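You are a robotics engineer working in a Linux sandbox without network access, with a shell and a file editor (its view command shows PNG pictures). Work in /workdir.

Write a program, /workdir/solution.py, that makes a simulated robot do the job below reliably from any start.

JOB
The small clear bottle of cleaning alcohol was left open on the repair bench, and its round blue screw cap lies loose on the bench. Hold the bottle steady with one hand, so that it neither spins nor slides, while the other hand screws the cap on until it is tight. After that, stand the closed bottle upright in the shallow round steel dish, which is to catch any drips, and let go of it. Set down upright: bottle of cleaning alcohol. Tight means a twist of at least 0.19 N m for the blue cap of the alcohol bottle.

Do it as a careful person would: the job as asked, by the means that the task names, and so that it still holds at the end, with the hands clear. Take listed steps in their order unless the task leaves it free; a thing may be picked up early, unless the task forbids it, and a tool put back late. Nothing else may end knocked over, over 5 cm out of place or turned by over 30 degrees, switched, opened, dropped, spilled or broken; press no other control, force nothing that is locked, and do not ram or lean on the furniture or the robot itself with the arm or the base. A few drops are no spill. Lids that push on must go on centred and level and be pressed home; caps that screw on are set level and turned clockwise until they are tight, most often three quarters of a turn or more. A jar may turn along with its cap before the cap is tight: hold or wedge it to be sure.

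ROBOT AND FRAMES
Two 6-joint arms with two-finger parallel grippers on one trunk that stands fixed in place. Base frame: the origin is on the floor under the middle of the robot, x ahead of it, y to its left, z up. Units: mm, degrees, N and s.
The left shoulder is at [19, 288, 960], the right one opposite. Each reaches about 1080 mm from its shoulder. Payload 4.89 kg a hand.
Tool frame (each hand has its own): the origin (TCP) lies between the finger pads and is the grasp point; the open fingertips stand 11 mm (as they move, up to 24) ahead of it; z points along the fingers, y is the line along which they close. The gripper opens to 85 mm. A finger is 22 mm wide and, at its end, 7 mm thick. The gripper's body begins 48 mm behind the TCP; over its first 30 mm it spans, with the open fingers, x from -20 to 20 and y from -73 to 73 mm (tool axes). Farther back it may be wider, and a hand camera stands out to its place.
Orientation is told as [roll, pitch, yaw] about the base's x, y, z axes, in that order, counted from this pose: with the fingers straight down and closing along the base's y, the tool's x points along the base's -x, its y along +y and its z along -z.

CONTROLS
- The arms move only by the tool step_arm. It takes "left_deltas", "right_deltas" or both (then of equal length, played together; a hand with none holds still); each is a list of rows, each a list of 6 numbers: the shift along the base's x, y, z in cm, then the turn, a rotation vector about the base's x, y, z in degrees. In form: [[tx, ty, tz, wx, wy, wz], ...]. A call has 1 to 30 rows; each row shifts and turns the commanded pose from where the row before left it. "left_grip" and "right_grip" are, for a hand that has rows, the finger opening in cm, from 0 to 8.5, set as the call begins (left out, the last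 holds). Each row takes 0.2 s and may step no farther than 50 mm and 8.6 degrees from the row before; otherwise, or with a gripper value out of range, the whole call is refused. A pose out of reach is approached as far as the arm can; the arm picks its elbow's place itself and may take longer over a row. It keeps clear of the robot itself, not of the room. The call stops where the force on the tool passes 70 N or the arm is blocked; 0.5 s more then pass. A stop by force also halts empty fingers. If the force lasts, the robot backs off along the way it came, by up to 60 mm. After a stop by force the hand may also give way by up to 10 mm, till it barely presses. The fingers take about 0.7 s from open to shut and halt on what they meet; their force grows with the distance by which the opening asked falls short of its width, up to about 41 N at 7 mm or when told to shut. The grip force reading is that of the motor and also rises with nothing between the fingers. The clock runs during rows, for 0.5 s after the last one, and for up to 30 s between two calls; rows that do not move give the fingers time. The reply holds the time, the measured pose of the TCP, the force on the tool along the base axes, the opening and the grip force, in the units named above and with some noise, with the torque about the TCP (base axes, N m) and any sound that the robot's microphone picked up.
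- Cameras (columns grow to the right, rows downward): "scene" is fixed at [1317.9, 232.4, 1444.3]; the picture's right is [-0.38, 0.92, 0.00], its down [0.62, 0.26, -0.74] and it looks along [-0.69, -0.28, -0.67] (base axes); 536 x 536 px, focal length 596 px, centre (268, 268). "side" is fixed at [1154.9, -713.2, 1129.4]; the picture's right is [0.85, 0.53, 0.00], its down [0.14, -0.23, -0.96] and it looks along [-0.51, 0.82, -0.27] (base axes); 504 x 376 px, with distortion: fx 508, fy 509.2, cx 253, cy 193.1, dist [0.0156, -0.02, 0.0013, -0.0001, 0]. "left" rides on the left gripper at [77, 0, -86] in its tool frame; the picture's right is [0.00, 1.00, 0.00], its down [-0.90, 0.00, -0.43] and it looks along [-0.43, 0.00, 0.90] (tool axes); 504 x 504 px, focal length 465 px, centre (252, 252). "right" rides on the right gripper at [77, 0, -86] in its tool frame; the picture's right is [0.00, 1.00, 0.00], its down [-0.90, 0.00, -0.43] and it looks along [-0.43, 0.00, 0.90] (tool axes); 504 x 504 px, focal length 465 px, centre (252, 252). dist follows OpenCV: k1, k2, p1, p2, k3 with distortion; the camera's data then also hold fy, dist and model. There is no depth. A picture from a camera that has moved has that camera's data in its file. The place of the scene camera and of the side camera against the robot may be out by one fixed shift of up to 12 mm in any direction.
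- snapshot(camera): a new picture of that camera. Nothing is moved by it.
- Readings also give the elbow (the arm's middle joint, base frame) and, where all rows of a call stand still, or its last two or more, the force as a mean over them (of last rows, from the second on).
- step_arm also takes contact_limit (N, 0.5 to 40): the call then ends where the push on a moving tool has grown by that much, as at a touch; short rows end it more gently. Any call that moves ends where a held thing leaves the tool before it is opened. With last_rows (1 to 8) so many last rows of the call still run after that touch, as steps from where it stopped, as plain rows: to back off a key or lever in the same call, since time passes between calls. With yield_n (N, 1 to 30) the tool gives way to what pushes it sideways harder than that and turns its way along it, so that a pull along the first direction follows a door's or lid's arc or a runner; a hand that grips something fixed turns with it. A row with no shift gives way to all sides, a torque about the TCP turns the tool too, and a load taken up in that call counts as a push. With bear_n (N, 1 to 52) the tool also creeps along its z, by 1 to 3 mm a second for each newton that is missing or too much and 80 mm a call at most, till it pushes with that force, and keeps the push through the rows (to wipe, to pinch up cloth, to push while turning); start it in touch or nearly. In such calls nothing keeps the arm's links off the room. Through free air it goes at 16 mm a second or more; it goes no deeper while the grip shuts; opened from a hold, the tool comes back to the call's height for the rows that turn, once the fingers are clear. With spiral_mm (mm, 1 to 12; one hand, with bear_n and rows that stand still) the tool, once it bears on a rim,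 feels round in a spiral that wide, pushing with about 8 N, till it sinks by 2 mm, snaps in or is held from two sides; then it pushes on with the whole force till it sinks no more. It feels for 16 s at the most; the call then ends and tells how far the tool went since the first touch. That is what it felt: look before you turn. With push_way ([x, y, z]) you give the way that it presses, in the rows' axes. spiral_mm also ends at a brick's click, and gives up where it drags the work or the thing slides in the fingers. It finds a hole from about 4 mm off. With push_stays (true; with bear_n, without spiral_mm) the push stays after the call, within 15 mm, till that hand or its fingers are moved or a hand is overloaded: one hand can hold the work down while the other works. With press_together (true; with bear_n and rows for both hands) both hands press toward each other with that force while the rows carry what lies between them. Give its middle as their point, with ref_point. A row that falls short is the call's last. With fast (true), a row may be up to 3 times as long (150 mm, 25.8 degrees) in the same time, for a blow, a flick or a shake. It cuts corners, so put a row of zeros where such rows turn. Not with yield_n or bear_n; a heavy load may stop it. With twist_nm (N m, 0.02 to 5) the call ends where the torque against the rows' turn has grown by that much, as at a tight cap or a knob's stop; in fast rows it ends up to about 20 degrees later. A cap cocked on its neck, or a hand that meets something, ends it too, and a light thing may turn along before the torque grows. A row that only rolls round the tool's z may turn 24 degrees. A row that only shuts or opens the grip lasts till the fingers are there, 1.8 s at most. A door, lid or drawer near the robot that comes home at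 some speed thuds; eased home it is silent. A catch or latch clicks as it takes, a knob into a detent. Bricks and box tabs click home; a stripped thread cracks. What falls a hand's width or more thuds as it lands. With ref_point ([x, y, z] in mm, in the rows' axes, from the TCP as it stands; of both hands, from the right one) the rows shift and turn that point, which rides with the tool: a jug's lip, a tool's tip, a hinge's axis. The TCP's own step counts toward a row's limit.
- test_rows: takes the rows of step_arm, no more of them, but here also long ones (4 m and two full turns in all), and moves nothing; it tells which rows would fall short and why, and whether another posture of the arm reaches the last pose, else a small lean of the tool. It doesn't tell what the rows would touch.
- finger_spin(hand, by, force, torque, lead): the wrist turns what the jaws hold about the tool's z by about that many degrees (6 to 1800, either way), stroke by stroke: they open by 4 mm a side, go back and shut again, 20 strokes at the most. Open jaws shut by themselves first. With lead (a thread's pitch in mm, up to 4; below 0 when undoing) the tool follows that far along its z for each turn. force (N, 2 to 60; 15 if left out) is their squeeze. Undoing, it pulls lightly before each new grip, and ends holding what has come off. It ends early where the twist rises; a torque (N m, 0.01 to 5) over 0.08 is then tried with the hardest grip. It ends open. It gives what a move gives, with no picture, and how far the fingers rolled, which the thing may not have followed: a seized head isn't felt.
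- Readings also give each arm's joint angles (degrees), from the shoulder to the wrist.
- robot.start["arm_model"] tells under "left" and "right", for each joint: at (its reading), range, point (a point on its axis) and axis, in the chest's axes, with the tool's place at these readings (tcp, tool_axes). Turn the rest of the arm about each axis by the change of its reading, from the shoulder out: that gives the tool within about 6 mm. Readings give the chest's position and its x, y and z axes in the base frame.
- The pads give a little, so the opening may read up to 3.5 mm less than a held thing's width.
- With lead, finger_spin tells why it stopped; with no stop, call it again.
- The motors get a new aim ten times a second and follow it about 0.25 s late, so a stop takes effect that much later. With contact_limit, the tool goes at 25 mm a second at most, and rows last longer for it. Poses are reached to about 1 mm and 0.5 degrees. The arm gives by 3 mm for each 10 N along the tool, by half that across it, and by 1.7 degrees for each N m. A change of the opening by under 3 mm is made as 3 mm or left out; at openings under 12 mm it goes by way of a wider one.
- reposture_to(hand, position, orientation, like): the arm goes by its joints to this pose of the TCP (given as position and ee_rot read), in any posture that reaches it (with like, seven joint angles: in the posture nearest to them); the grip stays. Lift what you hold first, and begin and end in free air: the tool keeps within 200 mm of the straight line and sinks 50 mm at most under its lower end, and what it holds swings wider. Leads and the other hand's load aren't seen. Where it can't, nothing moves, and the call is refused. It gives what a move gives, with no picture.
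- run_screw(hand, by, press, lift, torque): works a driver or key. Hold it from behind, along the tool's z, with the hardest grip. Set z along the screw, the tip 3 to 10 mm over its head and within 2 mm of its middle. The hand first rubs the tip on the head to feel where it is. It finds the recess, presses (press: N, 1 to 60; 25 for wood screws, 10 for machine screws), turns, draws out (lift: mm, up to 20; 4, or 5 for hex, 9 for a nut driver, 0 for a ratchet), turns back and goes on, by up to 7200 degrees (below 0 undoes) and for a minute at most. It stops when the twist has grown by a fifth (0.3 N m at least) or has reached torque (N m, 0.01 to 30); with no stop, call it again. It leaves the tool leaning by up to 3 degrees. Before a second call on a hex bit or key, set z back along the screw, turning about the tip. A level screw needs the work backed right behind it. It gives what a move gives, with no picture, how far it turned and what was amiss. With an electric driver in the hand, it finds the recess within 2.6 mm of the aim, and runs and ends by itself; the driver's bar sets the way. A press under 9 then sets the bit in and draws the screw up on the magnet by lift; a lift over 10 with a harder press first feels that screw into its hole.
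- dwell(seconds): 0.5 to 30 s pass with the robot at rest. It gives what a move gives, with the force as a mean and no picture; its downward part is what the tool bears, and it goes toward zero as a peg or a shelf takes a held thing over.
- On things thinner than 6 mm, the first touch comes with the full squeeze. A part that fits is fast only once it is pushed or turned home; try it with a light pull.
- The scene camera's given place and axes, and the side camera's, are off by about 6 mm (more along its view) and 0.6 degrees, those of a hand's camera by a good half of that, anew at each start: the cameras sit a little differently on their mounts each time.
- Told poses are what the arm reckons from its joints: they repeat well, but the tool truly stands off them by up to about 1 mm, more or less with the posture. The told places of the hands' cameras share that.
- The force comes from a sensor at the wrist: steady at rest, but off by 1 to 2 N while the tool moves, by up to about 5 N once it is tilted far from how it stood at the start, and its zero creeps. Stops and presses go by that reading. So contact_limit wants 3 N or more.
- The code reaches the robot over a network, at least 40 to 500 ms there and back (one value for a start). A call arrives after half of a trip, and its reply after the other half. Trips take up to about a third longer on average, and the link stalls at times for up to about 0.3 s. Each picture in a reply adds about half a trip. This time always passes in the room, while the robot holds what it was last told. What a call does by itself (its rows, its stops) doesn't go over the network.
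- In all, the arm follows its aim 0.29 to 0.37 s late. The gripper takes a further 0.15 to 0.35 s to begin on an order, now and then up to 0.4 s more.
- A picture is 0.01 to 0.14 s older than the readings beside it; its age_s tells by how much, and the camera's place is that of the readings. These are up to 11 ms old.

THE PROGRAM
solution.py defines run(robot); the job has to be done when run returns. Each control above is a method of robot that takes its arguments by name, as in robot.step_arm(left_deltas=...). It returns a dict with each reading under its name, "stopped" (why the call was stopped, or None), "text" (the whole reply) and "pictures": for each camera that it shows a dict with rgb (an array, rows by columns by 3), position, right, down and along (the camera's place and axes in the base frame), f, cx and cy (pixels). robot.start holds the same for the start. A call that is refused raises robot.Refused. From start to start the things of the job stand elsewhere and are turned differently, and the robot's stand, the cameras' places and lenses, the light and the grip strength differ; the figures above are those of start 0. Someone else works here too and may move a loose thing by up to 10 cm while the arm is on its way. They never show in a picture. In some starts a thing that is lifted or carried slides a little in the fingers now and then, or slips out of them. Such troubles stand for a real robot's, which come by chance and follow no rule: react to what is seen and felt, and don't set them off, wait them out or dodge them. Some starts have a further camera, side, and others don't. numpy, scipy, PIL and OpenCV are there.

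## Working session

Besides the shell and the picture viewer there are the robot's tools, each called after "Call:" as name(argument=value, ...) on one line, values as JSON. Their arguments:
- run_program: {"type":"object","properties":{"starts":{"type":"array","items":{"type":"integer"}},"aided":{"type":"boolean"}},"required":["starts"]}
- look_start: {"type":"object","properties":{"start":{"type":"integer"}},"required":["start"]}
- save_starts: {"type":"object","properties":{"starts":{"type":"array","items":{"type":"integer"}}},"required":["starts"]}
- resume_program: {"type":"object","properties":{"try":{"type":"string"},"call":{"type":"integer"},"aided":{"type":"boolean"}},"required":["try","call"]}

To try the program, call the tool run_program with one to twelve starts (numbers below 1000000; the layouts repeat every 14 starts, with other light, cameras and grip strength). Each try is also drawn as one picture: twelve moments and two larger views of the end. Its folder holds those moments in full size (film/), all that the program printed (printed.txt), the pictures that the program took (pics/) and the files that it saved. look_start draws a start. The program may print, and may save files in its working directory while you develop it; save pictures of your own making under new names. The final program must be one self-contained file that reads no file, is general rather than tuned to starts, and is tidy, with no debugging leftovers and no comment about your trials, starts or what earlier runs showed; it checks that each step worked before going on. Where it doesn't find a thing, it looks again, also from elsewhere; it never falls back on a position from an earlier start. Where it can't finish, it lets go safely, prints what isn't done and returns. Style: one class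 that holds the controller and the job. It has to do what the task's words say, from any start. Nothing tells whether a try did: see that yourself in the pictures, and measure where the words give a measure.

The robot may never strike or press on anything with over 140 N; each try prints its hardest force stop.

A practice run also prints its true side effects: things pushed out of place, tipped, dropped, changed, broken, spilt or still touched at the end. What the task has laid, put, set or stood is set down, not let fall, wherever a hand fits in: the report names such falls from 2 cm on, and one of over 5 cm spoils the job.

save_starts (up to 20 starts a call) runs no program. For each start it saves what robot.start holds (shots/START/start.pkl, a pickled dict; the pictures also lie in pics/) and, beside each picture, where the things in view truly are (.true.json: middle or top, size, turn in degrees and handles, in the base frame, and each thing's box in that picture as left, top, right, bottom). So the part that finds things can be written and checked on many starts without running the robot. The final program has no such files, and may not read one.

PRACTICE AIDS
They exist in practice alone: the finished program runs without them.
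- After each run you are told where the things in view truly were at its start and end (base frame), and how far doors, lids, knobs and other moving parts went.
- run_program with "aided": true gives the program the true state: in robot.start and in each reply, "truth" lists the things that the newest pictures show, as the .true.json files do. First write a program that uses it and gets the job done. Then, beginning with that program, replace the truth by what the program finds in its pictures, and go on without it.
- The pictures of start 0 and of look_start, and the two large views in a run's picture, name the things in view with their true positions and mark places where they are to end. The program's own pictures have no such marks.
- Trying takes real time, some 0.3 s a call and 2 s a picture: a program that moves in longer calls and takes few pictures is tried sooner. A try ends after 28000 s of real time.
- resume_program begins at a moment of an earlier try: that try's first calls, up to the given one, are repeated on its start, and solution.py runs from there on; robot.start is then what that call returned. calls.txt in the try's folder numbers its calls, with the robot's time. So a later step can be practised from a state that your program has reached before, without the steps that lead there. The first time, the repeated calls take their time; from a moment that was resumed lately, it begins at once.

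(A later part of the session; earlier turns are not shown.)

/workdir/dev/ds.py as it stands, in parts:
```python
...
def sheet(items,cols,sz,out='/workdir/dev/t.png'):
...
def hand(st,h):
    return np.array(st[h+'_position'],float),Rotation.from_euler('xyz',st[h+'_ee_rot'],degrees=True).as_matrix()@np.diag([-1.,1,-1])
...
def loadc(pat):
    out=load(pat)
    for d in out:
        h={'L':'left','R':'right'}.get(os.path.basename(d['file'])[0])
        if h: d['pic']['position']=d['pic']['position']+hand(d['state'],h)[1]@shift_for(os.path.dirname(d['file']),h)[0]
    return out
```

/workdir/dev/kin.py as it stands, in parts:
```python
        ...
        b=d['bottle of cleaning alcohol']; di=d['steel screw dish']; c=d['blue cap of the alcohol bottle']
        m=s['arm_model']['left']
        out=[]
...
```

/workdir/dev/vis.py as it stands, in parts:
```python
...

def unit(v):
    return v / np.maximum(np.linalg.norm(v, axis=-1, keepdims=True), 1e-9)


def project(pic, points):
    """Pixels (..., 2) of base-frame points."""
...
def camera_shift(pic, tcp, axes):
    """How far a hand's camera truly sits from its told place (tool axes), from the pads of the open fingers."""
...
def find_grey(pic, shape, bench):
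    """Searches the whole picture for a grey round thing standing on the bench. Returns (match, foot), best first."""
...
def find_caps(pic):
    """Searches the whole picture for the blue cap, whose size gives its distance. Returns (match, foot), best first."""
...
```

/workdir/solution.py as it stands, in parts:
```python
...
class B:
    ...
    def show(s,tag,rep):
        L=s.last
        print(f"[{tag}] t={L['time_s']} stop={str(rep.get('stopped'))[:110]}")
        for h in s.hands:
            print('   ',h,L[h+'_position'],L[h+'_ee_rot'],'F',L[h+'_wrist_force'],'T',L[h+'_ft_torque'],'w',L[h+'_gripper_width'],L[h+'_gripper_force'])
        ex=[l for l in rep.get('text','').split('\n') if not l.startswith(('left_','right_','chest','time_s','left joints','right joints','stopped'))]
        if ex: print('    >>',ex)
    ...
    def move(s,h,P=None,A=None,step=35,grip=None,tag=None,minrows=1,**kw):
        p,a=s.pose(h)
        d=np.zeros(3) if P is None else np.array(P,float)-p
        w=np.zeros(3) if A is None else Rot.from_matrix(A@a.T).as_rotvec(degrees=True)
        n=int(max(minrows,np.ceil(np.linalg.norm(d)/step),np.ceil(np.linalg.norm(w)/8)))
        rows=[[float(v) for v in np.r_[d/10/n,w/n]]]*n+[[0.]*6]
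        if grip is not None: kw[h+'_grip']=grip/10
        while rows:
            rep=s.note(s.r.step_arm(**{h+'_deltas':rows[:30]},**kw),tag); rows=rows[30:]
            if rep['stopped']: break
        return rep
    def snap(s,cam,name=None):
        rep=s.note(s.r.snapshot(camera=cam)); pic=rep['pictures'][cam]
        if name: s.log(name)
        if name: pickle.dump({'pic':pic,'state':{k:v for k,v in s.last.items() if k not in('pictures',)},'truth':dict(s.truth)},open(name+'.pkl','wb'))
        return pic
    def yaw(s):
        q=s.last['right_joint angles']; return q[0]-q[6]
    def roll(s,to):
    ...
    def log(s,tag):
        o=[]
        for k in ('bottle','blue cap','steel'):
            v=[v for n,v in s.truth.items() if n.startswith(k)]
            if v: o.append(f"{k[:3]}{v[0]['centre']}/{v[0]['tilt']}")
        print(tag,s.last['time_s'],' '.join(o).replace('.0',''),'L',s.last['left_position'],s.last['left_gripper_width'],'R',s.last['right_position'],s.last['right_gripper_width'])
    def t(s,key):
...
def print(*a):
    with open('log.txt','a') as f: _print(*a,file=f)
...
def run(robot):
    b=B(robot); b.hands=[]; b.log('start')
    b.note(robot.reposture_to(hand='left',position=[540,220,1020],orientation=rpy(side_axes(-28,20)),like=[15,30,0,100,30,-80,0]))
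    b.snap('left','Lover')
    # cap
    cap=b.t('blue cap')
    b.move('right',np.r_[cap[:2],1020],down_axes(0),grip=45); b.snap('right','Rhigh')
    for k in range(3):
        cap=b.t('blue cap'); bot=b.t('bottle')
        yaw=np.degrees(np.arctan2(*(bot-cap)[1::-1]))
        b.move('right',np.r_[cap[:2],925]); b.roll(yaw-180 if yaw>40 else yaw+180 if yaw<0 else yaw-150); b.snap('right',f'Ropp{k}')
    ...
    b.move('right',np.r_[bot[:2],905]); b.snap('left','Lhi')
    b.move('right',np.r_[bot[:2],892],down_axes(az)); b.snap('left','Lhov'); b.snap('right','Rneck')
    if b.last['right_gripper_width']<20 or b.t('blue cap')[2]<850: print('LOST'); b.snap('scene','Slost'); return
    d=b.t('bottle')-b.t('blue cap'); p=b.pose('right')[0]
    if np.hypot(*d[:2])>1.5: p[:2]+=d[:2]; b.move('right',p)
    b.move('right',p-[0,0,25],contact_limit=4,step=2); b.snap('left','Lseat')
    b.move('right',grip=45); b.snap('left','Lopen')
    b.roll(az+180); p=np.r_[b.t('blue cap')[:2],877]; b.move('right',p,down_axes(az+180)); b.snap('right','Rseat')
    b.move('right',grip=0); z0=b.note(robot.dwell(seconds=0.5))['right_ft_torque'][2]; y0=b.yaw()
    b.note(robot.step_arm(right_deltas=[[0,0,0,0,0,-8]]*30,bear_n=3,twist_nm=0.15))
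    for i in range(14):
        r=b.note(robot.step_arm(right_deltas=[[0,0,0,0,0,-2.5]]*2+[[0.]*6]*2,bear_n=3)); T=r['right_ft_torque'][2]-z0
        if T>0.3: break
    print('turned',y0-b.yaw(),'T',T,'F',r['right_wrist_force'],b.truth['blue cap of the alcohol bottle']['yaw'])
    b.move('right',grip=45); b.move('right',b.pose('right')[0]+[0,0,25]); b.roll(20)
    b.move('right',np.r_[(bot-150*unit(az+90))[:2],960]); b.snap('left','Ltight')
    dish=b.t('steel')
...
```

View /workdir/dev/t.png

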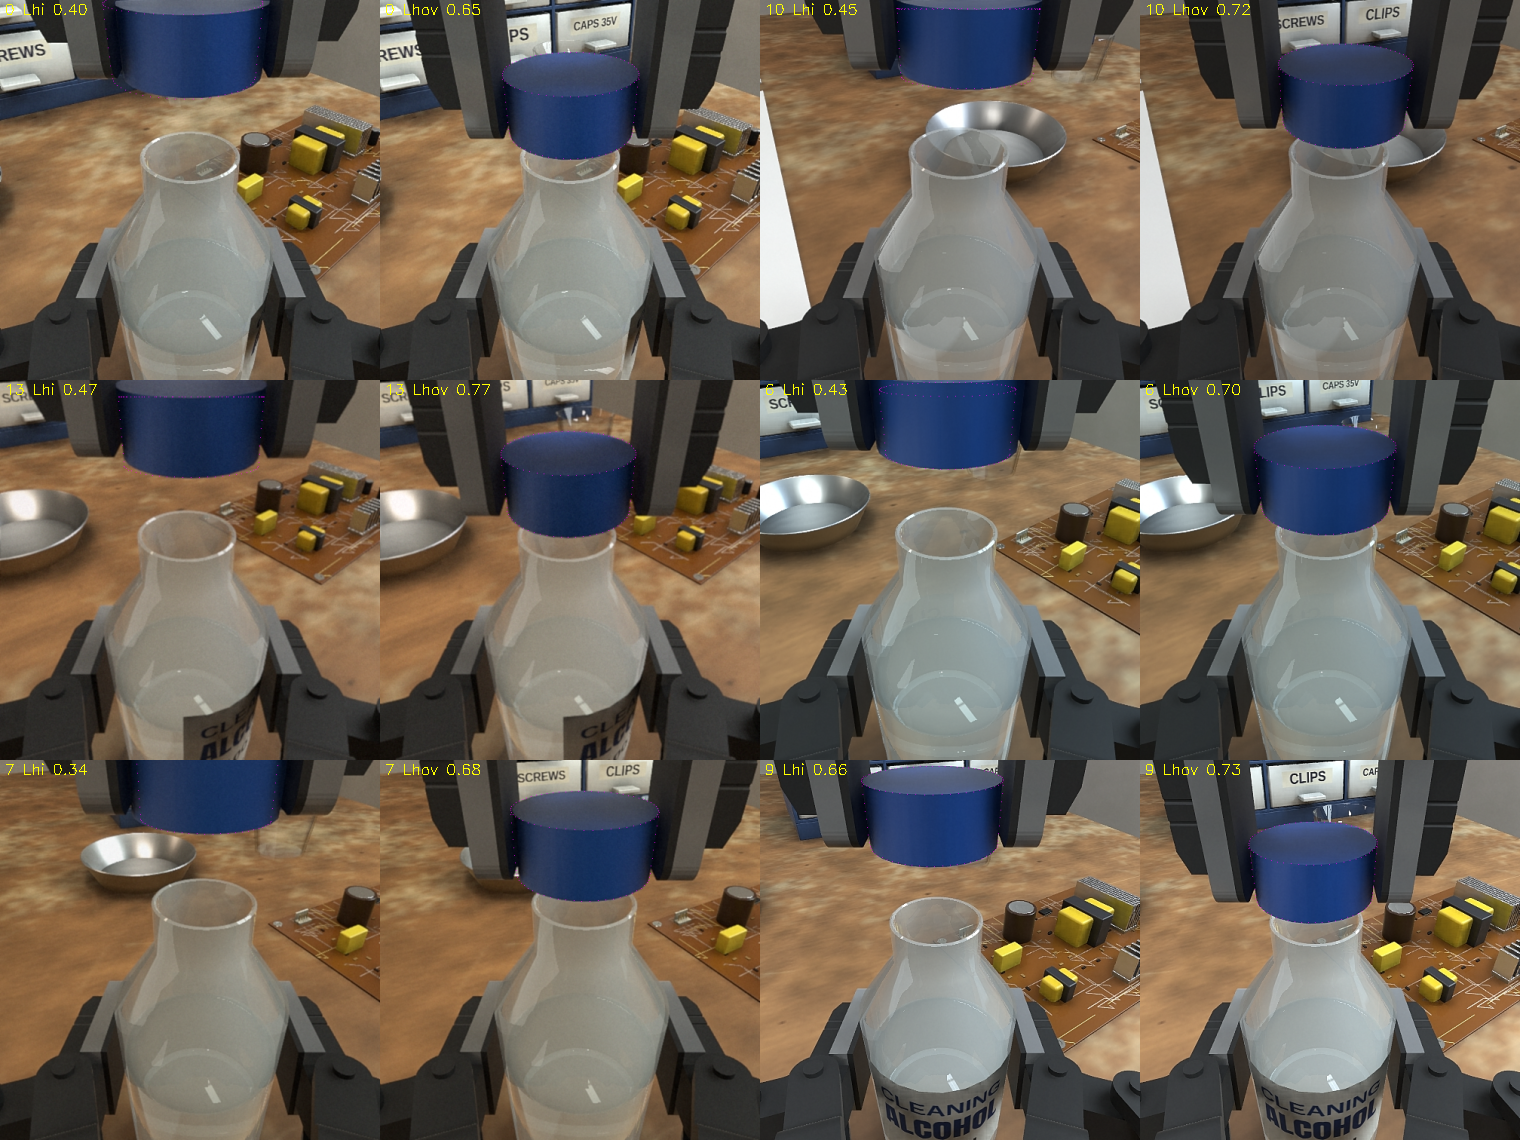

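```bash
cd /workdir/dev; cat > t4.py <<'E'
from ds import *; from vis import *; from draw import draw
def balls(w):
    h=w/2
    side=[(0,h+3,14,11),(0,h+4,-6,12),(0,h+14,-28,16),(0,h+20,-48,18),(0,h+14,-66,20)]
    return np.array(side+[(x,-y,z,r) for x,y,z,r in side]+[(0,0,-72,25),(0,0,-105,44),(0,0,-145,44),(-36,0,-102,26),(50,0,-112,22),(80,0,-94,26),(0,0,-195,48),(0,0,-245,62)],float)
items=[]
for s,n,h in ((0,'Rabove0','left'),(10,'Rdish','left'),(5,'Rabove0','left'),(2,'Rwait','left'),(0,'Sdish','left'),(5,'Sdish','right')):
    d=loadc(f'../runs/00{6 if s==2 else 7}_start{s}/{n}.pkl')[0]; pic=d['pic']
    p,A=hand(d['state'],h); im=cv2.resize(pic['rgb'],None,fx=2,fy=2,interpolation=cv2.INTER_CUBIC); im=(255*(im/255.)**.7).astype(np.uint8)
    for b in balls(d['state'][h+'_gripper_width']):
        c=p+A@b[:3]; q=project(pic,c)*2; r=2*pic['f']*b[3]/((c-pic['position'])@pic['along'])
        if r>0: cv2.circle(im,(int(q[0]),int(q[1])),int(r),(0,255,0),1)
    if n[0]=='S':
        q=(project(pic,p-A[:,2]*80)*2).astype(int); x0,y0=np.clip(q-220,0,1072-440); im=im[y0:y0+440,x0:x0+440]
    items.append((f'{s} {n}',im))
sheet(items,3,560)
E
python3 t4.py
```

```text
(no output)
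```

View /workdir/dev/t.png

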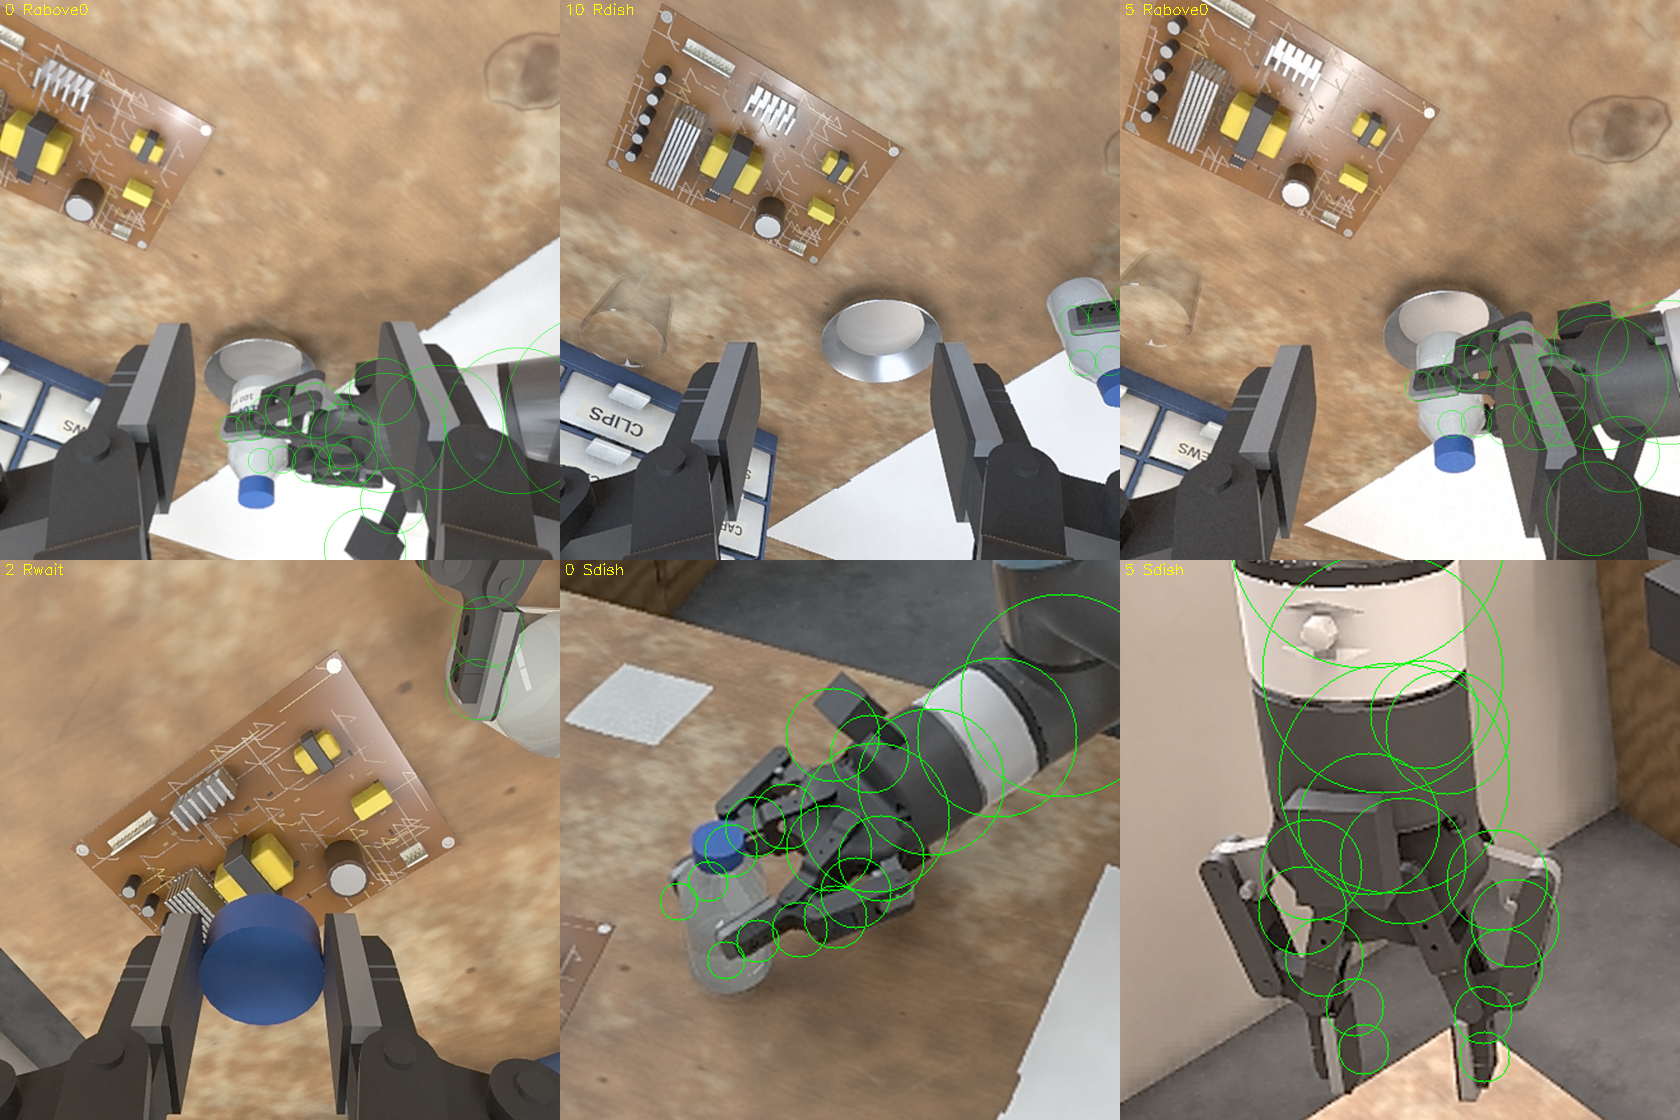

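```bash
mkdir -p /workdir/src; cd /workdir/src; python3 - <<'E'
v=open('../dev/vis.py').read()
body=v[v.index('def unit(v):'):]
open('vision.py','w').write(body)
E
cat > head.py <<'E'
"""Screws the blue cap onto the alcohol bottle and stands the closed bottle in the steel dish.

The left hand holds the bottle from the side; the right hand sets and turns the cap from above.
Things are found by fitting their outlines to the edges in the pictures. Units: mm, degrees, N, N m.
"""
import itertools

import cv2
import numpy as np
from scipy.spatial.transform import Rotation

UP = np.array([0.0, 0.0, 1.0])
LEVEL = np.array([1.0, 1.0, 0.0])
FINGERS_DOWN = np.diag([-1.0, 1.0, -1.0])

# Round things: (radius, height) profile from the foot up, inner rings that show from above, least edge match.
BODY = [(21.5, 0.0), (24.0, 2.8), (24.0, 69.3), (12.0, 88.5)]
CAP_ON = [(12.0, 89.4), (14.0, 89.5), (14.0, 102.2)]
OPEN_BOTTLE = {"name": "bottle", "profile": BODY + [(12.0, 100.0)], "rings": [], "match": 0.53}
OPEN_TOP = {"profile": [(22.2, 72.4), (12.0, 88.5), (12.0, 100.0)], "rings": [(10.9, 100.0)], "footless": True,
            "match": 0.55}
CLOSED_BOTTLE = {"name": "bottle", "profile": BODY + CAP_ON, "rings": [], "match": 0.5}
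CLOSED_TOP = {"profile": [(24.0, 62.0)] + BODY[2:] + CAP_ON, "rings": [], "footless": True, "match": 0.5}
CAP = {"name": "cap", "profile": [(14.0, 0.0), (14.0, 12.7)], "rings": [], "match": 0.54}
DISH = {"name": "dish", "profile": [(39.5, 0.0), (52.2, 21.5)], "rings": [(38.5, 0.5)], "footless": True,
        "match": 0.47}

# Straight edges of an open finger's pad, as (x, y, z) ends in the tool frame.
PAD_EDGES = [((-7.0, 42.5, 11.0), (7.0, 42.5, 11.0)), ((-11.0, 42.5, 7.0), (-11.0, 42.5, -12.0)),
             ((11.0, 43.9, 7.0), (11.0, 43.9, -12.0)), ((11.0, 48.9, 7.0), (11.0, 48.9, -10.0)),
             ((10.0, 43.5, 8.9), (10.0, 48.4, 8.9))]

# Balls (x, y, z, radius) that cover a half-open hand, the bottle and the dish.
HAND_BALLS = np.array([(0, side * y, z, r) for side in (-1, 1) for y, z, r in
                       ((26, 14, 11), (27, -6, 12), (41, -28, 17), (48, -50, 18), (50, -72, 20))]
                      + [(0, 0, -72, 25), (0, 0, -105, 44), (0, 0, -145, 44), (0, 0, -195, 48), (0, 0, -245, 62),
                         (-36, 0, -102, 26), (55, 0, -112, 20), (85, 0, -101, 22)], float)
BOTTLE_BALLS = np.array([(0, 0, 12, 26), (0, 0, 38, 26), (0, 0, 64, 26), (0, 0, 92, 15)], float)
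DISH_BALLS = np.array([(40 * np.cos(a), 40 * np.sin(a), 13, 15) for a in np.radians(range(0, 360, 30))])

NECK_TOP = 100.0        # heights over the bottle's foot: its mouth,
CAP_SEATED = 92.2       # the rim of a cap that is set on,
CAP_TIGHT = 89.5        # the rim of a tight cap,
BOTTLE_GRIP = 54.0      # and the left hand's grip
CAP_GRIP = 24.5         # the right TCP over the rim of the cap that it holds
CAP_OPENING = 45.0
DISH_FLOOR = 4.0
CARRY_HEIGHT = 40.0     # the carried bottle's foot over the bench
CLEAR_HEIGHT = 215.0    # the right TCP over the bench, where its fingers clear the left hand
LOOKOUT_Z = 1040.0
WRIST_REACH = 800.0     # of the left wrist from its arm's base, with the hand level
DOWN_REACH = 885.0      # of the right TCP from its arm's base, with the fingers down
TIGHT = 0.19
TWIST_AIM = 0.30


E
cat > ctrl.py <<'E'


def direction(heading):
    return np.array([np.cos(np.radians(heading)), np.sin(np.radians(heading)), 0.0])


def heading_of(way):
    return float(np.degrees(np.arctan2(way[1], way[0])))


def level_distance(a, b):
    return float(np.linalg.norm((a - b) * LEVEL))


def lean(axis):
    return float(np.degrees(np.arccos(min(axis[2], 1.0))))


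def side_axes(heading, dip=11.0):
    """Tool axes for fingers that point along heading and a little down, with the camera on top."""
    return Rotation.from_euler("xyz", [0, dip - 90, heading], degrees=True).as_matrix() @ np.diag([1.0, -1.0, -1.0])


def down_axes(yaw, pitch=0.0):
    return Rotation.from_euler("xyz", [0, pitch, yaw], degrees=True).as_matrix() @ FINGERS_DOWN


def grip_point(foot, heading):
    """Where the left TCP holds a bottle that stands at foot."""
    return foot + BOTTLE_GRIP * UP - 4.0 * direction(heading)


def placed(balls, origin, axes=np.eye(3)):
    return np.c_[origin + balls[:, :3] @ axes.T, balls[:, 3]]


def gap(balls, others):
    apart = np.linalg.norm(balls[:, None, :3] - others[:, :3], axis=2)
    return float((apart - balls[:, 3:] - others[:, 3]).min())


class BottleCapper:
    """The controller and the job. A step that cannot be done raises RuntimeError."""

    def __init__(self, robot):
        self.robot = robot
        self.state = dict(robot.start)
        self.fixed_cameras = [name for name in ("scene", "side") if name in robot.start["pictures"]]
        self.arm_base = {hand: (robot.start["chest position"] + np.array(model["point"][0])) * LEVEL
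                         for hand, model in robot.start["arm_model"].items()}
        self.camera_fit = {hand: (np.zeros(3), 0.0) for hand in self.arm_base}
        self.bench = self.bottle = self.cap = self.dish = None
        self.bad_footing = []
        self.closed = False

    # Moving

    def call(self, control, **arguments):
        reply = getattr(self.robot, control)(**arguments)
        self.state.update(reply)
        return reply

    def position(self, hand):
        return np.array(self.state[hand + "_position"], float)

    def axes(self, hand):
        return Rotation.from_euler("xyz", self.state[hand + "_ee_rot"], degrees=True).as_matrix() @ FINGERS_DOWN

    def heading(self):
        """Where the left fingers point."""
        return heading_of(self.axes("left")[:, 2])

    def yaw(self):
        """The right hand's turn about the vertical, counted through the wrist's whole range."""
        joints = self.state["right_joint angles"]
        return joints[0] - joints[6]

    def holds(self, hand):
        return self.state[hand + "_gripper_width"] > 15 and self.state[hand + "_gripper_force"] > 8

    def step(self, hand, rows, **options):
        """Plays the rows and a resting one; returns why they were stopped, or None."""
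        rows = [[float(value) for value in row] for row in rows] + [[0.0] * 6]
        for first in range(0, len(rows), 30):
            stop = self.call("step_arm", **{hand + "_deltas": rows[first:first + 30]}, **options)["stopped"]
            if stop:
                return stop
        return None

    def move(self, hand, position, axes=None, stride=35.0, **options):
        """Goes straight to a pose; returns why it was stopped, or None."""
        shift = position - self.position(hand)
        turn = np.zeros(3) if axes is None else Rotation.from_matrix(axes @ self.axes(hand).T).as_rotvec(degrees=True)
        count = int(np.ceil(max(np.linalg.norm(shift) / stride, np.linalg.norm(turn) / 8, 1)))
        return self.step(hand, [np.r_[shift / 10, turn] / count] * count, **options)

    def rise(self, hand, height, **options):
        """Goes straight up to at least this height over the bench."""
        missing = self.bench + height - self.position(hand)[2]
        return self.move(hand, self.position(hand) + missing * UP, **options) if missing > 1 else None

    def touch_down(self, hand, distance):
        """Lowers the hand gently by up to distance; tells whether it met something."""
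        return bool(self.move(hand, self.position(hand) - distance * UP, stride=3.0, contact_limit=4))

    def roll(self, yaw):
        turn = yaw - self.yaw()
        count = int(np.ceil(abs(turn) / 20))
        return self.step("right", [[0, 0, 0, 0, 0, turn / count]] * count) if abs(turn) > 1 else None

    def grip(self, hand, opening):
        self.step(hand, [[0] * 6], **{hand + "_grip": opening / 10})

    def within_reach(self, point, reach):
        """The point, drawn in towards the right arm's base as far as needed."""
        out = (point - self.arm_base["right"]) * LEVEL
        return point - unit(out) * max(np.linalg.norm(out) - reach, 0.0)

    def watch(self, target, heading):
        """Aims the right hand's camera at a place on the bench, from high up and from the side."""
        position = np.r_[(target - 195 * direction(heading))[:2], LOOKOUT_Z]
        if self.position("right")[2] < LOOKOUT_Z - 70:
            self.rise("right", CLEAR_HEIGHT)
        if abs(self.yaw() - heading) > 60:
            self.roll(heading)
        self.move("right", self.within_reach(position, DOWN_REACH), down_axes(heading, -15))

    # Looking

    def look(self, camera):
        """A new picture; a hand's camera is put right by what it shows of its own open fingers."""
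        pic = dict(self.call("snapshot", camera=camera)["pictures"][camera])
        if camera in self.camera_fit:
            if self.camera_fit[camera][1] < 0.7 and self.state[camera + "_gripper_width"] > 84:
                fit = camera_shift(pic, self.position(camera), self.axes(camera))
                if fit[1] > max(self.camera_fit[camera][1], 0.5):
                    self.camera_fit[camera] = fit
            pic["position"] = pic["position"] + self.axes(camera) @ self.camera_fit[camera][0]
        return pic

    def sight(self, camera, shape, near=None, match=None):
        """The foot of a thing in a new picture, whether near the given place or elsewhere; None if it isn't seen."""
        pic = self.look(camera)
        found = find_caps(pic) if shape is CAP else find_grey(pic, shape, self.bench)
        if near is not None:
            foot, _, fit = locate(pic, shape, near, 8.0, 12.0)
            found.append((fit + 0.03, foot))
        fit, foot = max(found, key=lambda item: item[0], default=(0.0, None))
        return foot if fit > (match or shape["match"]) else None

    def search(self, shape):
        """Looks with both hands' cameras, then where the fixed cameras point to, then all over the bench."""
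        for camera in ("right", "left") if shape is CAP else ("left", "right"):
            foot = self.sight(camera, shape)
            if foot is not None:
                return foot
        hints = [self.sight(camera, shape, match=0.45) for camera in self.fixed_cameras]
        sweep = [np.array([x, y, 0.0]) for x, y in ((680, -120), (900, -120), (950, 120), (700, 120), (550, 0))]
        for heading in (35, 80):
            for target in [hint for hint in hints if hint is not None] + sweep:
                self.watch(target, heading)
                foot = self.sight("right", shape)
                if foot is not None:
                    return foot
        raise RuntimeError(f"the {shape['name']} is nowhere to be seen")

    def fit_close(self, camera, shape, foot, spread=7.0):
        """Foot and axis of a thing at the fingers, which may lean towards or away from the left hand; or None."""
        lean_way = direction(self.heading()) if shape is not OPEN_TOP else None
        foot, axis, fit = locate(self.look(camera), shape, foot, spread, spread, lean_way)
        return (foot, axis) if fit > shape["match"] else None

    def survey(self):
        """Turns the left hand level, and finds the things and the height of the bench."""
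        orientation = Rotation.from_matrix(side_axes(-28, 20) @ FINGERS_DOWN.T).as_euler("xyz", degrees=True)
        self.call("reposture_to", hand="left", position=[540, 220, LOOKOUT_Z - 20], orientation=orientation.tolist(),
                  like=[15, 30, 0, 100, 30, -80, 0])
        self.cap = self.search(CAP)
        self.watch(self.cap, 25)
        closer = self.sight("right", CAP, self.cap)
        self.cap = self.search(CAP) if closer is None else closer
        self.bench = self.cap[2]
        self.dish = self.search(DISH)
        self.bottle = self.search(OPEN_BOTTLE)

    # Planning

    def cap_yaw(self, foot, heading):
        """The right hand's best turn for taking the cap while the bottle is held at foot, and the gap it leaves."""
        others = np.vstack([placed(HAND_BALLS, grip_point(foot, heading), side_axes(heading)),
                            placed(BOTTLE_BALLS, foot), placed(DISH_BALLS, self.dish), *self.bad_footing])
        options = []
        for yaw in range(-120, 181, 10):
            way_down = np.vstack([placed(HAND_BALLS, self.cap + (CAP_GRIP + height) * UP, down_axes(yaw))
                                  for height in range(0, 151, 25)])
            room = gap(way_down, others)
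            options.append((min(room, 25.0) - 0.02 * abs((yaw - heading + 90) % 180 - 90), room, yaw))
        _, room, yaw = max(options)
        return yaw, room

    def plan(self):
        """Where and from which side the left hand best holds the bottle, so that the right hand can work."""
        radial = heading_of(self.bottle - self.arm_base["left"])
        held = self.holds("left")
        headings = [self.heading()] * held + [radial + turn for turn in (0, -12, -24, -36, 12, 24)]
        shifts = [np.zeros(3)] + [far * direction(way) for far in range(20, 161, 20) for way in (180, 140, 100)]
        options = []
        for shift, (rank, heading) in itertools.product(shifts[:1] if self.closed else shifts, enumerate(headings)):
            path = np.linspace(self.bottle, self.bottle + shift, 5)
            grips = [grip_point(foot, heading) for foot in path]
            flaws = [max(level_distance(grip - 237 * direction(heading), self.arm_base["left"]) for grip in grips)
                     - WRIST_REACH,
                     6 - min(gap(placed(HAND_BALLS, grip, side_axes(heading)), placed(DISH_BALLS, self.dish))
                             for grip in [grips[0] - 50 * direction(heading)] + grips)]
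            if not self.closed:
                flaws += [level_distance(path[-1], self.arm_base["right"]) - DOWN_REACH,
                          15 - self.cap_yaw(path[-1], heading)[1]]
                for thing, room in ((self.cap, 50.0), (self.dish, 88.0)):
                    apart = [level_distance(foot, thing) for foot in path]
                    flaws.append(min(room, apart[0] - 2) - min(apart))
            flaw = sum(max(value, 0.0) for value in flaws)
            options.append((20 * flaw + np.linalg.norm(shift) + 3 * rank, len(options), path[-1], heading))
            if flaw == 0:
                break
        return min(options)[2:]

    # The bottle in the left hand

    def hold_bottle(self):
        """Closes in on the bottle from the side, looking again at every stage, and grips it."""
        whole, top = (CLOSED_BOTTLE, CLOSED_TOP) if self.closed else (OPEN_BOTTLE, OPEN_TOP)
        for _ in range(6):
            heading = self.plan()[1]
            for back, up in ((170, 100), (125, 10), (70, 0)):
                stage = grip_point(self.bottle, heading) - back * direction(heading) + up * UP
                self.move("left", stage, side_axes(heading))
                foot = self.sight("left", whole, self.bottle)
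                in_place = foot is not None and level_distance(foot, self.bottle) < 15
                if not in_place:
                    break
                self.bottle = foot
            if in_place and self.grip_bottle(heading, top):
                return
            self.rise("left", BOTTLE_GRIP + 100)
            self.bottle = self.search(whole) if foot is None else foot
        raise RuntimeError("the bottle could not be gripped")

    def grip_bottle(self, heading, top):
        """Moves the open fingers round the bottle and shuts them; tells whether they hold it."""
        self.move("left", grip_point(self.bottle, heading), side_axes(heading), stride=15.0)
        seen = self.fit_close("left", top, self.bottle, 12.0)
        if seen is None:
            return False
        if np.linalg.norm(grip_point(seen[0], heading) - self.position("left")) > 1.5:
            self.move("left", grip_point(seen[0], heading), side_axes(heading), stride=8.0)
        self.grip("left", 0)
        seen = self.fit_close("left", top, seen[0])
        if seen is None or not self.holds("left") or abs(self.state["left_gripper_width"] - 47) > 4:
            self.grip("left", 85)
            return False
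        self.bottle = seen[0]
        if not self.closed:
            self.bench = self.bottle[2]
        return True

    def shift_bottle(self, foot, heading):
        """Moves the open bottle just clear of the bench to a better place, and grips it anew there."""
        goal = grip_point(foot, heading) + 6 * UP
        self.move("left", self.position("left") + 6 * UP, stride=6.0)
        while self.holds("left"):
            rest = goal - self.position("left")
            share = min(30 / max(np.linalg.norm(rest), 1.0), 1.0)
            turned = self.heading() + share * (heading - self.heading())
            if self.move("left", self.position("left") + share * rest, side_axes(turned), stride=10.0) or share == 1:
                break
        if self.holds("left"):
            self.touch_down("left", 10)
        self.grip("left", 85)
        self.bottle = np.r_[(self.position("left") + 4 * direction(self.heading()))[:2], self.bench]
        if not self.grip_bottle(self.heading(), OPEN_TOP):
            self.rise("left", BOTTLE_GRIP + 100)
            self.bottle = self.search(OPEN_BOTTLE)
            self.hold_bottle()

    # The cap in the right hand

    def pick_cap(self):
        """Takes the cap off the bench, looking again on the way down; tells whether the hand holds it."""
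        foot = self.sight("right", CAP, self.cap)
        self.cap = self.search(CAP) if foot is None else foot
        place, heading = self.plan()
        if level_distance(place, self.bottle) > 1 or abs(heading - self.heading()) > 1:
            self.watch(self.cap, 25)
            self.shift_bottle(place, heading)
        yaw, room = self.cap_yaw(self.bottle, self.heading())
        if room < 3:
            raise RuntimeError("there is no room for the hand round the cap")
        self.rise("right", CLEAR_HEIGHT)
        self.move("right", self.within_reach(self.cap + CLEAR_HEIGHT * UP, DOWN_REACH), down_axes(self.yaw()),
                  right_grip=CAP_OPENING / 10)
        self.roll(yaw)
        for height in (120, 50):
            self.move("right", self.cap + height * UP, down_axes(yaw))
            foot = self.sight("right", CAP, self.cap)
            if foot is None or level_distance(foot, self.cap) > 10:
                self.rise("right", CLEAR_HEIGHT)
                return False
            self.cap = foot
        self.move("right", self.cap + 42 * UP, down_axes(yaw))
        touched = self.touch_down("right", 28)
        if touched and self.position("right")[2] < self.cap[2] + CAP_GRIP + 0.5:
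            self.move("right", self.position("right") + 3 * UP)
            self.grip("right", 0)
            if self.holds("right") and abs(self.state["right_gripper_width"] - 29) < 4:
                return True
            self.grip("right", CAP_OPENING)
        elif touched:
            self.bad_footing.append(placed(HAND_BALLS[[0, 5]], self.position("right"), self.axes("right")))
        self.rise("right", CLEAR_HEIGHT)
        return False

    def bring_cap(self):
        """Carries the cap over the bottle's mouth from the side, past the left hand's camera."""
        heading = self.heading()
        sideways = direction(heading + 90)
        over_mouth = self.bottle + (NECK_TOP + CAP_GRIP + 22) * UP
        beside = over_mouth + sideways * ((self.position("right") - over_mouth) @ sideways)
        self.rise("right", over_mouth[2] - self.bench)
        if self.holds("right") and (self.position("right") - over_mouth) @ direction(heading) < -10:
            self.move("right", beside)
        yaw = heading + 180 * (self.yaw() > heading + 90)
        if self.holds("right"):
            self.roll(yaw)
        if self.holds("right"):
            self.move("right", over_mouth, down_axes(yaw))

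    def set_cap(self):
        """Lines the held cap up with the mouth by the left hand's camera, and sets it on level."""
        aim = self.bottle + (NECK_TOP + 6.5) * UP
        self.move("right", aim + CAP_GRIP * UP, stride=5.0, contact_limit=4)
        rim = self.position("right") - CAP_GRIP * UP
        for _ in range(5):
            seen = self.fit_close("left", CAP, rim, 10.0) if self.holds("right") else None
            if seen is None:
                return
            rim, axis = seen
            if level_distance(rim, aim) < 0.8 and lean(axis) < 2:
                break
            righting = Rotation.from_rotvec(np.cross(axis, UP) * (lean(axis) > 1.5))
            self.move("right", aim + righting.apply(self.position("right") - rim),
                      righting.as_matrix() @ self.axes("right"), stride=5.0)
            rim = aim
        if self.touch_down("right", rim[2] - self.bottle[2] - CAP_SEATED + 6):
            self.grip("right", CAP_OPENING)

    def put_cap_back(self):
        """Sets a cap that is still in the hand down where it was taken from."""
        self.rise("right", CLEAR_HEIGHT)
        self.move("right", np.r_[self.cap[:2], self.position("right")[2]])
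        yaw = self.cap_yaw(self.bottle, self.heading())[0]
        self.roll(yaw)
        self.move("right", self.cap + (CAP_GRIP + 20) * UP, down_axes(yaw))
        self.touch_down("right", 26)
        self.grip("right", CAP_OPENING)
        self.rise("right", CLEAR_HEIGHT)

    def grip_on_neck(self, rim, yaw):
        """Grips the cap on the bottle with the fingers centred round it."""
        self.grip("right", CAP_OPENING)
        if level_distance(self.position("right"), rim) > 4:
            self.rise("right", CLEAR_HEIGHT)
            self.move("right", np.r_[rim[:2], self.position("right")[2]], down_axes(self.yaw()))
        self.roll(yaw)
        self.move("right", rim + CAP_GRIP * UP, down_axes(yaw))
        seen = self.fit_close("right", CAP, rim, 5.0)
        if seen is not None:
            self.move("right", np.r_[seen[0][:2], rim[2] + CAP_GRIP])
        self.grip("right", 0)
        return self.holds("right")

    def twist(self):
        return self.call("dwell", seconds=0.5)["right_ft_torque"][2]

    def screw(self, rim):
        """Turns the seated cap clockwise, gripping anew where the wrist runs out; tells whether it got tight."""
        turned = 0.0
        for _ in range(4):
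            if not self.grip_on_neck(rim, self.state["right_joint angles"][0] + 160):
                return False
            rest, start = self.twist(), self.yaw()
            if not turned:
                self.step("right", [[0, 0, 0, 0, 0, -8]] * 29, bear_n=3, twist_nm=0.15)
                if start - self.yaw() < 120:
                    self.step("right", [[0, 0, 0, 0, 0, 8]] * int((start - self.yaw()) / 8 + 2), bear_n=3)
                    return False
            twists = [0.0]
            while twists[-1] < TWIST_AIM and self.state["right_joint angles"][6] < 160 and len(twists) < 70:
                self.step("right", [[0, 0, 0, 0, 0, -2.5]] * 2 + [[0] * 6], bear_n=3)
                twists.append(self.state["right_ft_torque"][2] - rest)
                if min(twists[-6:]) > TIGHT + 0.03:
                    break
            turned += start - self.yaw()
            held = self.twist()
            self.grip("right", CAP_OPENING)
            if held - self.twist() > TIGHT + 0.03:
                return True
        return False

    def close_bottle(self):
        """Goes on from wherever the cap is, on the bench, in the hand or on the neck, until it is tight."""
        tight = False
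        for _ in range(12):
            if self.holds("right"):
                self.put_cap_back()
            on_neck = self.fit_close("left", CAP, self.bottle + (CAP_SEATED + 2) * UP)
            if on_neck is None:
                if self.pick_cap():
                    self.bring_cap()
                    if self.holds("right"):
                        self.set_cap()
                continue
            rim, axis = on_neck
            height = rim[2] - self.bottle[2]
            level = lean(axis) < 3.5 and height < CAP_SEATED + 1.5
            if tight and level and height < CAP_TIGHT + 1.5:
                self.closed = True
                return
            if level:
                tight = self.screw(rim)
                self.grip("right", CAP_OPENING)
                self.roll(self.heading())
            elif self.grip_on_neck(rim, self.heading()):
                self.set_cap()
        raise RuntimeError("the cap did not go on tight")

    # The bottle into the dish

    def carried_foot(self, expected):
        """Where the foot of the bottle in the left hand is, told by its cap; None if the hand has lost it."""
        for sag in (0, 14, 28, 42) if self.holds("left") else ():
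            seen = self.fit_close("left", CAP, expected + (CAP_TIGHT - sag) * UP, 9.0)
            if seen is not None:
                return seen[0] - CAP_TIGHT * seen[1]
        return None

    def carry(self):
        """Takes the bottle over the dish in short hops, watching both; lowers it there, or earlier if it slides."""
        self.watch(self.dish, 55)
        dish = self.sight("right", DISH, self.dish)
        self.dish = self.search(DISH) if dish is None else dish
        self.watch(self.dish, 55)
        foot = self.bottle
        for _ in range(30):
            apart = level_distance(foot, self.dish)
            sagging = self.position("left")[2] - foot[2] - BOTTLE_GRIP > 10
            if apart < 3 or (sagging and apart > 85):
                break
            shift = (self.bench + CARRY_HEIGHT - foot[2]) * UP
            heading = self.heading()
            if shift[2] < 8:
                hop = min(apart, max(apart - 95, 28.0))
                shift = shift + unit((self.dish - foot) * LEVEL) * hop
                heading += (heading_of(self.dish - self.arm_base["left"]) - heading) * hop / apart
            self.move("left", self.position("left") + shift, side_axes(heading), stride=15.0)
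            foot = self.carried_foot(self.position("left") + foot + shift - self.position("left"))
            if foot is None:
                break
            dish = self.sight("right", DISH, self.dish, match=0.36)
            if dish is not None:
                self.dish = dish
        self.set_bottle_down(foot)

    def set_bottle_down(self, foot):
        """Lowers a held bottle until it stands, lets go and draws the hand back."""
        if self.holds("left"):
            height = self.position("left")[2] - BOTTLE_GRIP if foot is None else foot[2]
            self.touch_down("left", height - self.bench + 5)
        self.grip("left", 85)
        way = direction(self.heading())
        self.bottle = np.r_[(self.position("left") + 4 * way)[:2], self.bench + DISH_FLOOR / 2]
        self.move("left", self.position("left") - 60 * way + 5 * UP, stride=15.0)
        self.move("left", self.position("left") - 65 * way + 25 * UP)

    def stand_in_dish(self):
        for _ in range(5):
            self.carry()
            foot = self.sight("left", CLOSED_BOTTLE, self.bottle)
            self.bottle = self.search(CLOSED_BOTTLE) if foot is None else foot
            dish = self.sight("right", DISH, self.dish, match=0.36)
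            self.dish = self.search(DISH) if dish is None else dish
            if level_distance(self.bottle, self.dish) < 15:
                return
            self.rise("left", BOTTLE_GRIP + 100)
            self.hold_bottle()
        raise RuntimeError("the bottle did not come to stand in the dish")

    # The job

    def let_go(self):
        """Sets down whatever the hands still hold, and takes them clear."""
        if self.holds("right"):
            self.put_cap_back()
        if self.bench is not None:
            self.rise("right", CLEAR_HEIGHT)
        if self.holds("left"):
            self.set_bottle_down(None)

    def run(self):
        try:
            self.survey()
            self.hold_bottle()
            self.close_bottle()
            self.stand_in_dish()
            print("Done: the cap is tight and the bottle stands in the dish.")
        except (RuntimeError, self.robot.Refused) as trouble:
            undone = "the bottle is not in the dish" if self.closed else "the bottle is neither closed nor in the dish"
            print(f"Not done: {undone} ({trouble}).")
            self.let_go()


def run(robot):
    BottleCapper(robot).run()
E
cat > devtail.py <<'E'


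# ---- dev logging ----
import pickle as _pk, time as _tm, traceback as _tb
np.set_printoptions(precision=1, suppress=True, linewidth=200)
_depth = [0]
def _log(*a):
    with open('log.txt', 'a') as f: print(' ' * _depth[0], *a, file=f)
def _fmt(v):
    if isinstance(v, dict): return v.get('name', 'top')
    if isinstance(v, np.ndarray): return 'axes' if v.ndim == 2 else str(v.round(2 if abs(v).max() < 1.01 else 1))
    if isinstance(v, (tuple, list)): return '(' + ', '.join(_fmt(x) for x in v) + ')'
    if isinstance(v, float): return f'{v:.1f}'
    return str(v)[:90]
def _wrap(name, pre):
    f = getattr(BottleCapper, name)
    def g(self, *a, **k):
        if pre: _log(f'> {name} t={self.state["time_s"]}'); _depth[0] += 1
        try: r = f(self, *a, **k)
        finally:
            if pre: _depth[0] -= 1
        _log(f'{"<" if pre else "."} {name}{_fmt(a)} = {_fmt(r)}' + ('' if pre else f'  #{self._n - 1} {_last[0]}'))
        _last[0] = ''
        return r
    setattr(BottleCapper, name, g)
_last = ['']
_loc = locate
def locate(*a, **k):
    r = _loc(*a, **k); _last[0] += f' {r[2]:.2f}'; return r
_call = BottleCapper.call
def _logged_call(self, control, **k):
    r = _call(self, control, **k); S = self.state; self._n += 1
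    for t in r.get('truth', []) or []: self._truth[t['name']] = t
    if control == 'snapshot':
        _pk.dump({'pic': {**r['pictures'][k['camera']], 'rgb': None}, 'cam': k['camera'], 'fit': dict(self.camera_fit), 'state': {a: b for a, b in S.items() if a != 'pictures'}, 'truth': dict(self._truth)}, open(f'p{self._n - 1:03d}.pkl', 'wb'))
        if self._truth: _log('  truth', ' '.join(f"{n[:3]}{t['centre']}/{t['tilt']}".replace('.0', '') for n, t in self._truth.items() if n[:3] in ('bot', 'blu', 'ste')))
    else:
        h = 'left' if 'left_deltas' in k or k.get('hand') == 'left' else 'right'
        _log(f'  {self._n - 1} t={S["time_s"]} {h[0]}', S[h + '_position'], S[h + '_ee_rot'], 'w', S[h + '_gripper_width'], S[h + '_gripper_force'], 'F', S[h + '_wrist_force'], 'Tz', S[h + '_ft_torque'][2], str(r['stopped'] or '')[:100])
    return r
BottleCapper._n = 1; BottleCapper._truth = {}
BottleCapper.call = _logged_call
for _n in ('sight', 'fit_close', 'plan'): _wrap(_n, False)
for _n in [n for n in ('survey', 'search', 'hold_bottle', 'grip_bottle', 'shift_bottle', 'pick_cap', 'bring_cap', 'set_cap', 'put_cap_back', 'grip_on_neck', 'screw', 'close_bottle', 'carry', 'set_bottle_down', 'stand_in_dish', 'let_go', 'turn_cap_over', 'raise_bottle') if hasattr(BottleCapper, n)]: _wrap(_n, True)
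E
cat > build.sh <<'E'
#!/bin/bash
cd /workdir/src; cat head.py vision.py ctrl.py > final.py
if [ "$1" = final ]; then cp final.py ../solution.py; else cat final.py devtail.py $2 > ../solution.py; fi
python3 -m pyflakes final.py 2>/dev/null; python3 -c "import ast;ast.parse(open('/workdir/solution.py').read())"
E
chmod +x build.sh; ./build.sh dev; wc -l final.py; head -8 ../runs/007_start0/calls.txt; ls ../runs/007_start0/pics | head
```

```text
819 final.py
1 3.8 s reposture_to
2 3.9 s snapshot
3 6.6 s step_arm
4 6.7 s snapshot
5 8.4 s step_arm
6 10.6 s step_arm
7 10.7 s snapshot
8 13.4 s step_arm
000_left.json
000_left.png
000_right.json
000_right.png
000_scene.json
000_scene.png
000_side.json
000_side.png
002_left.json
002_left.png
```

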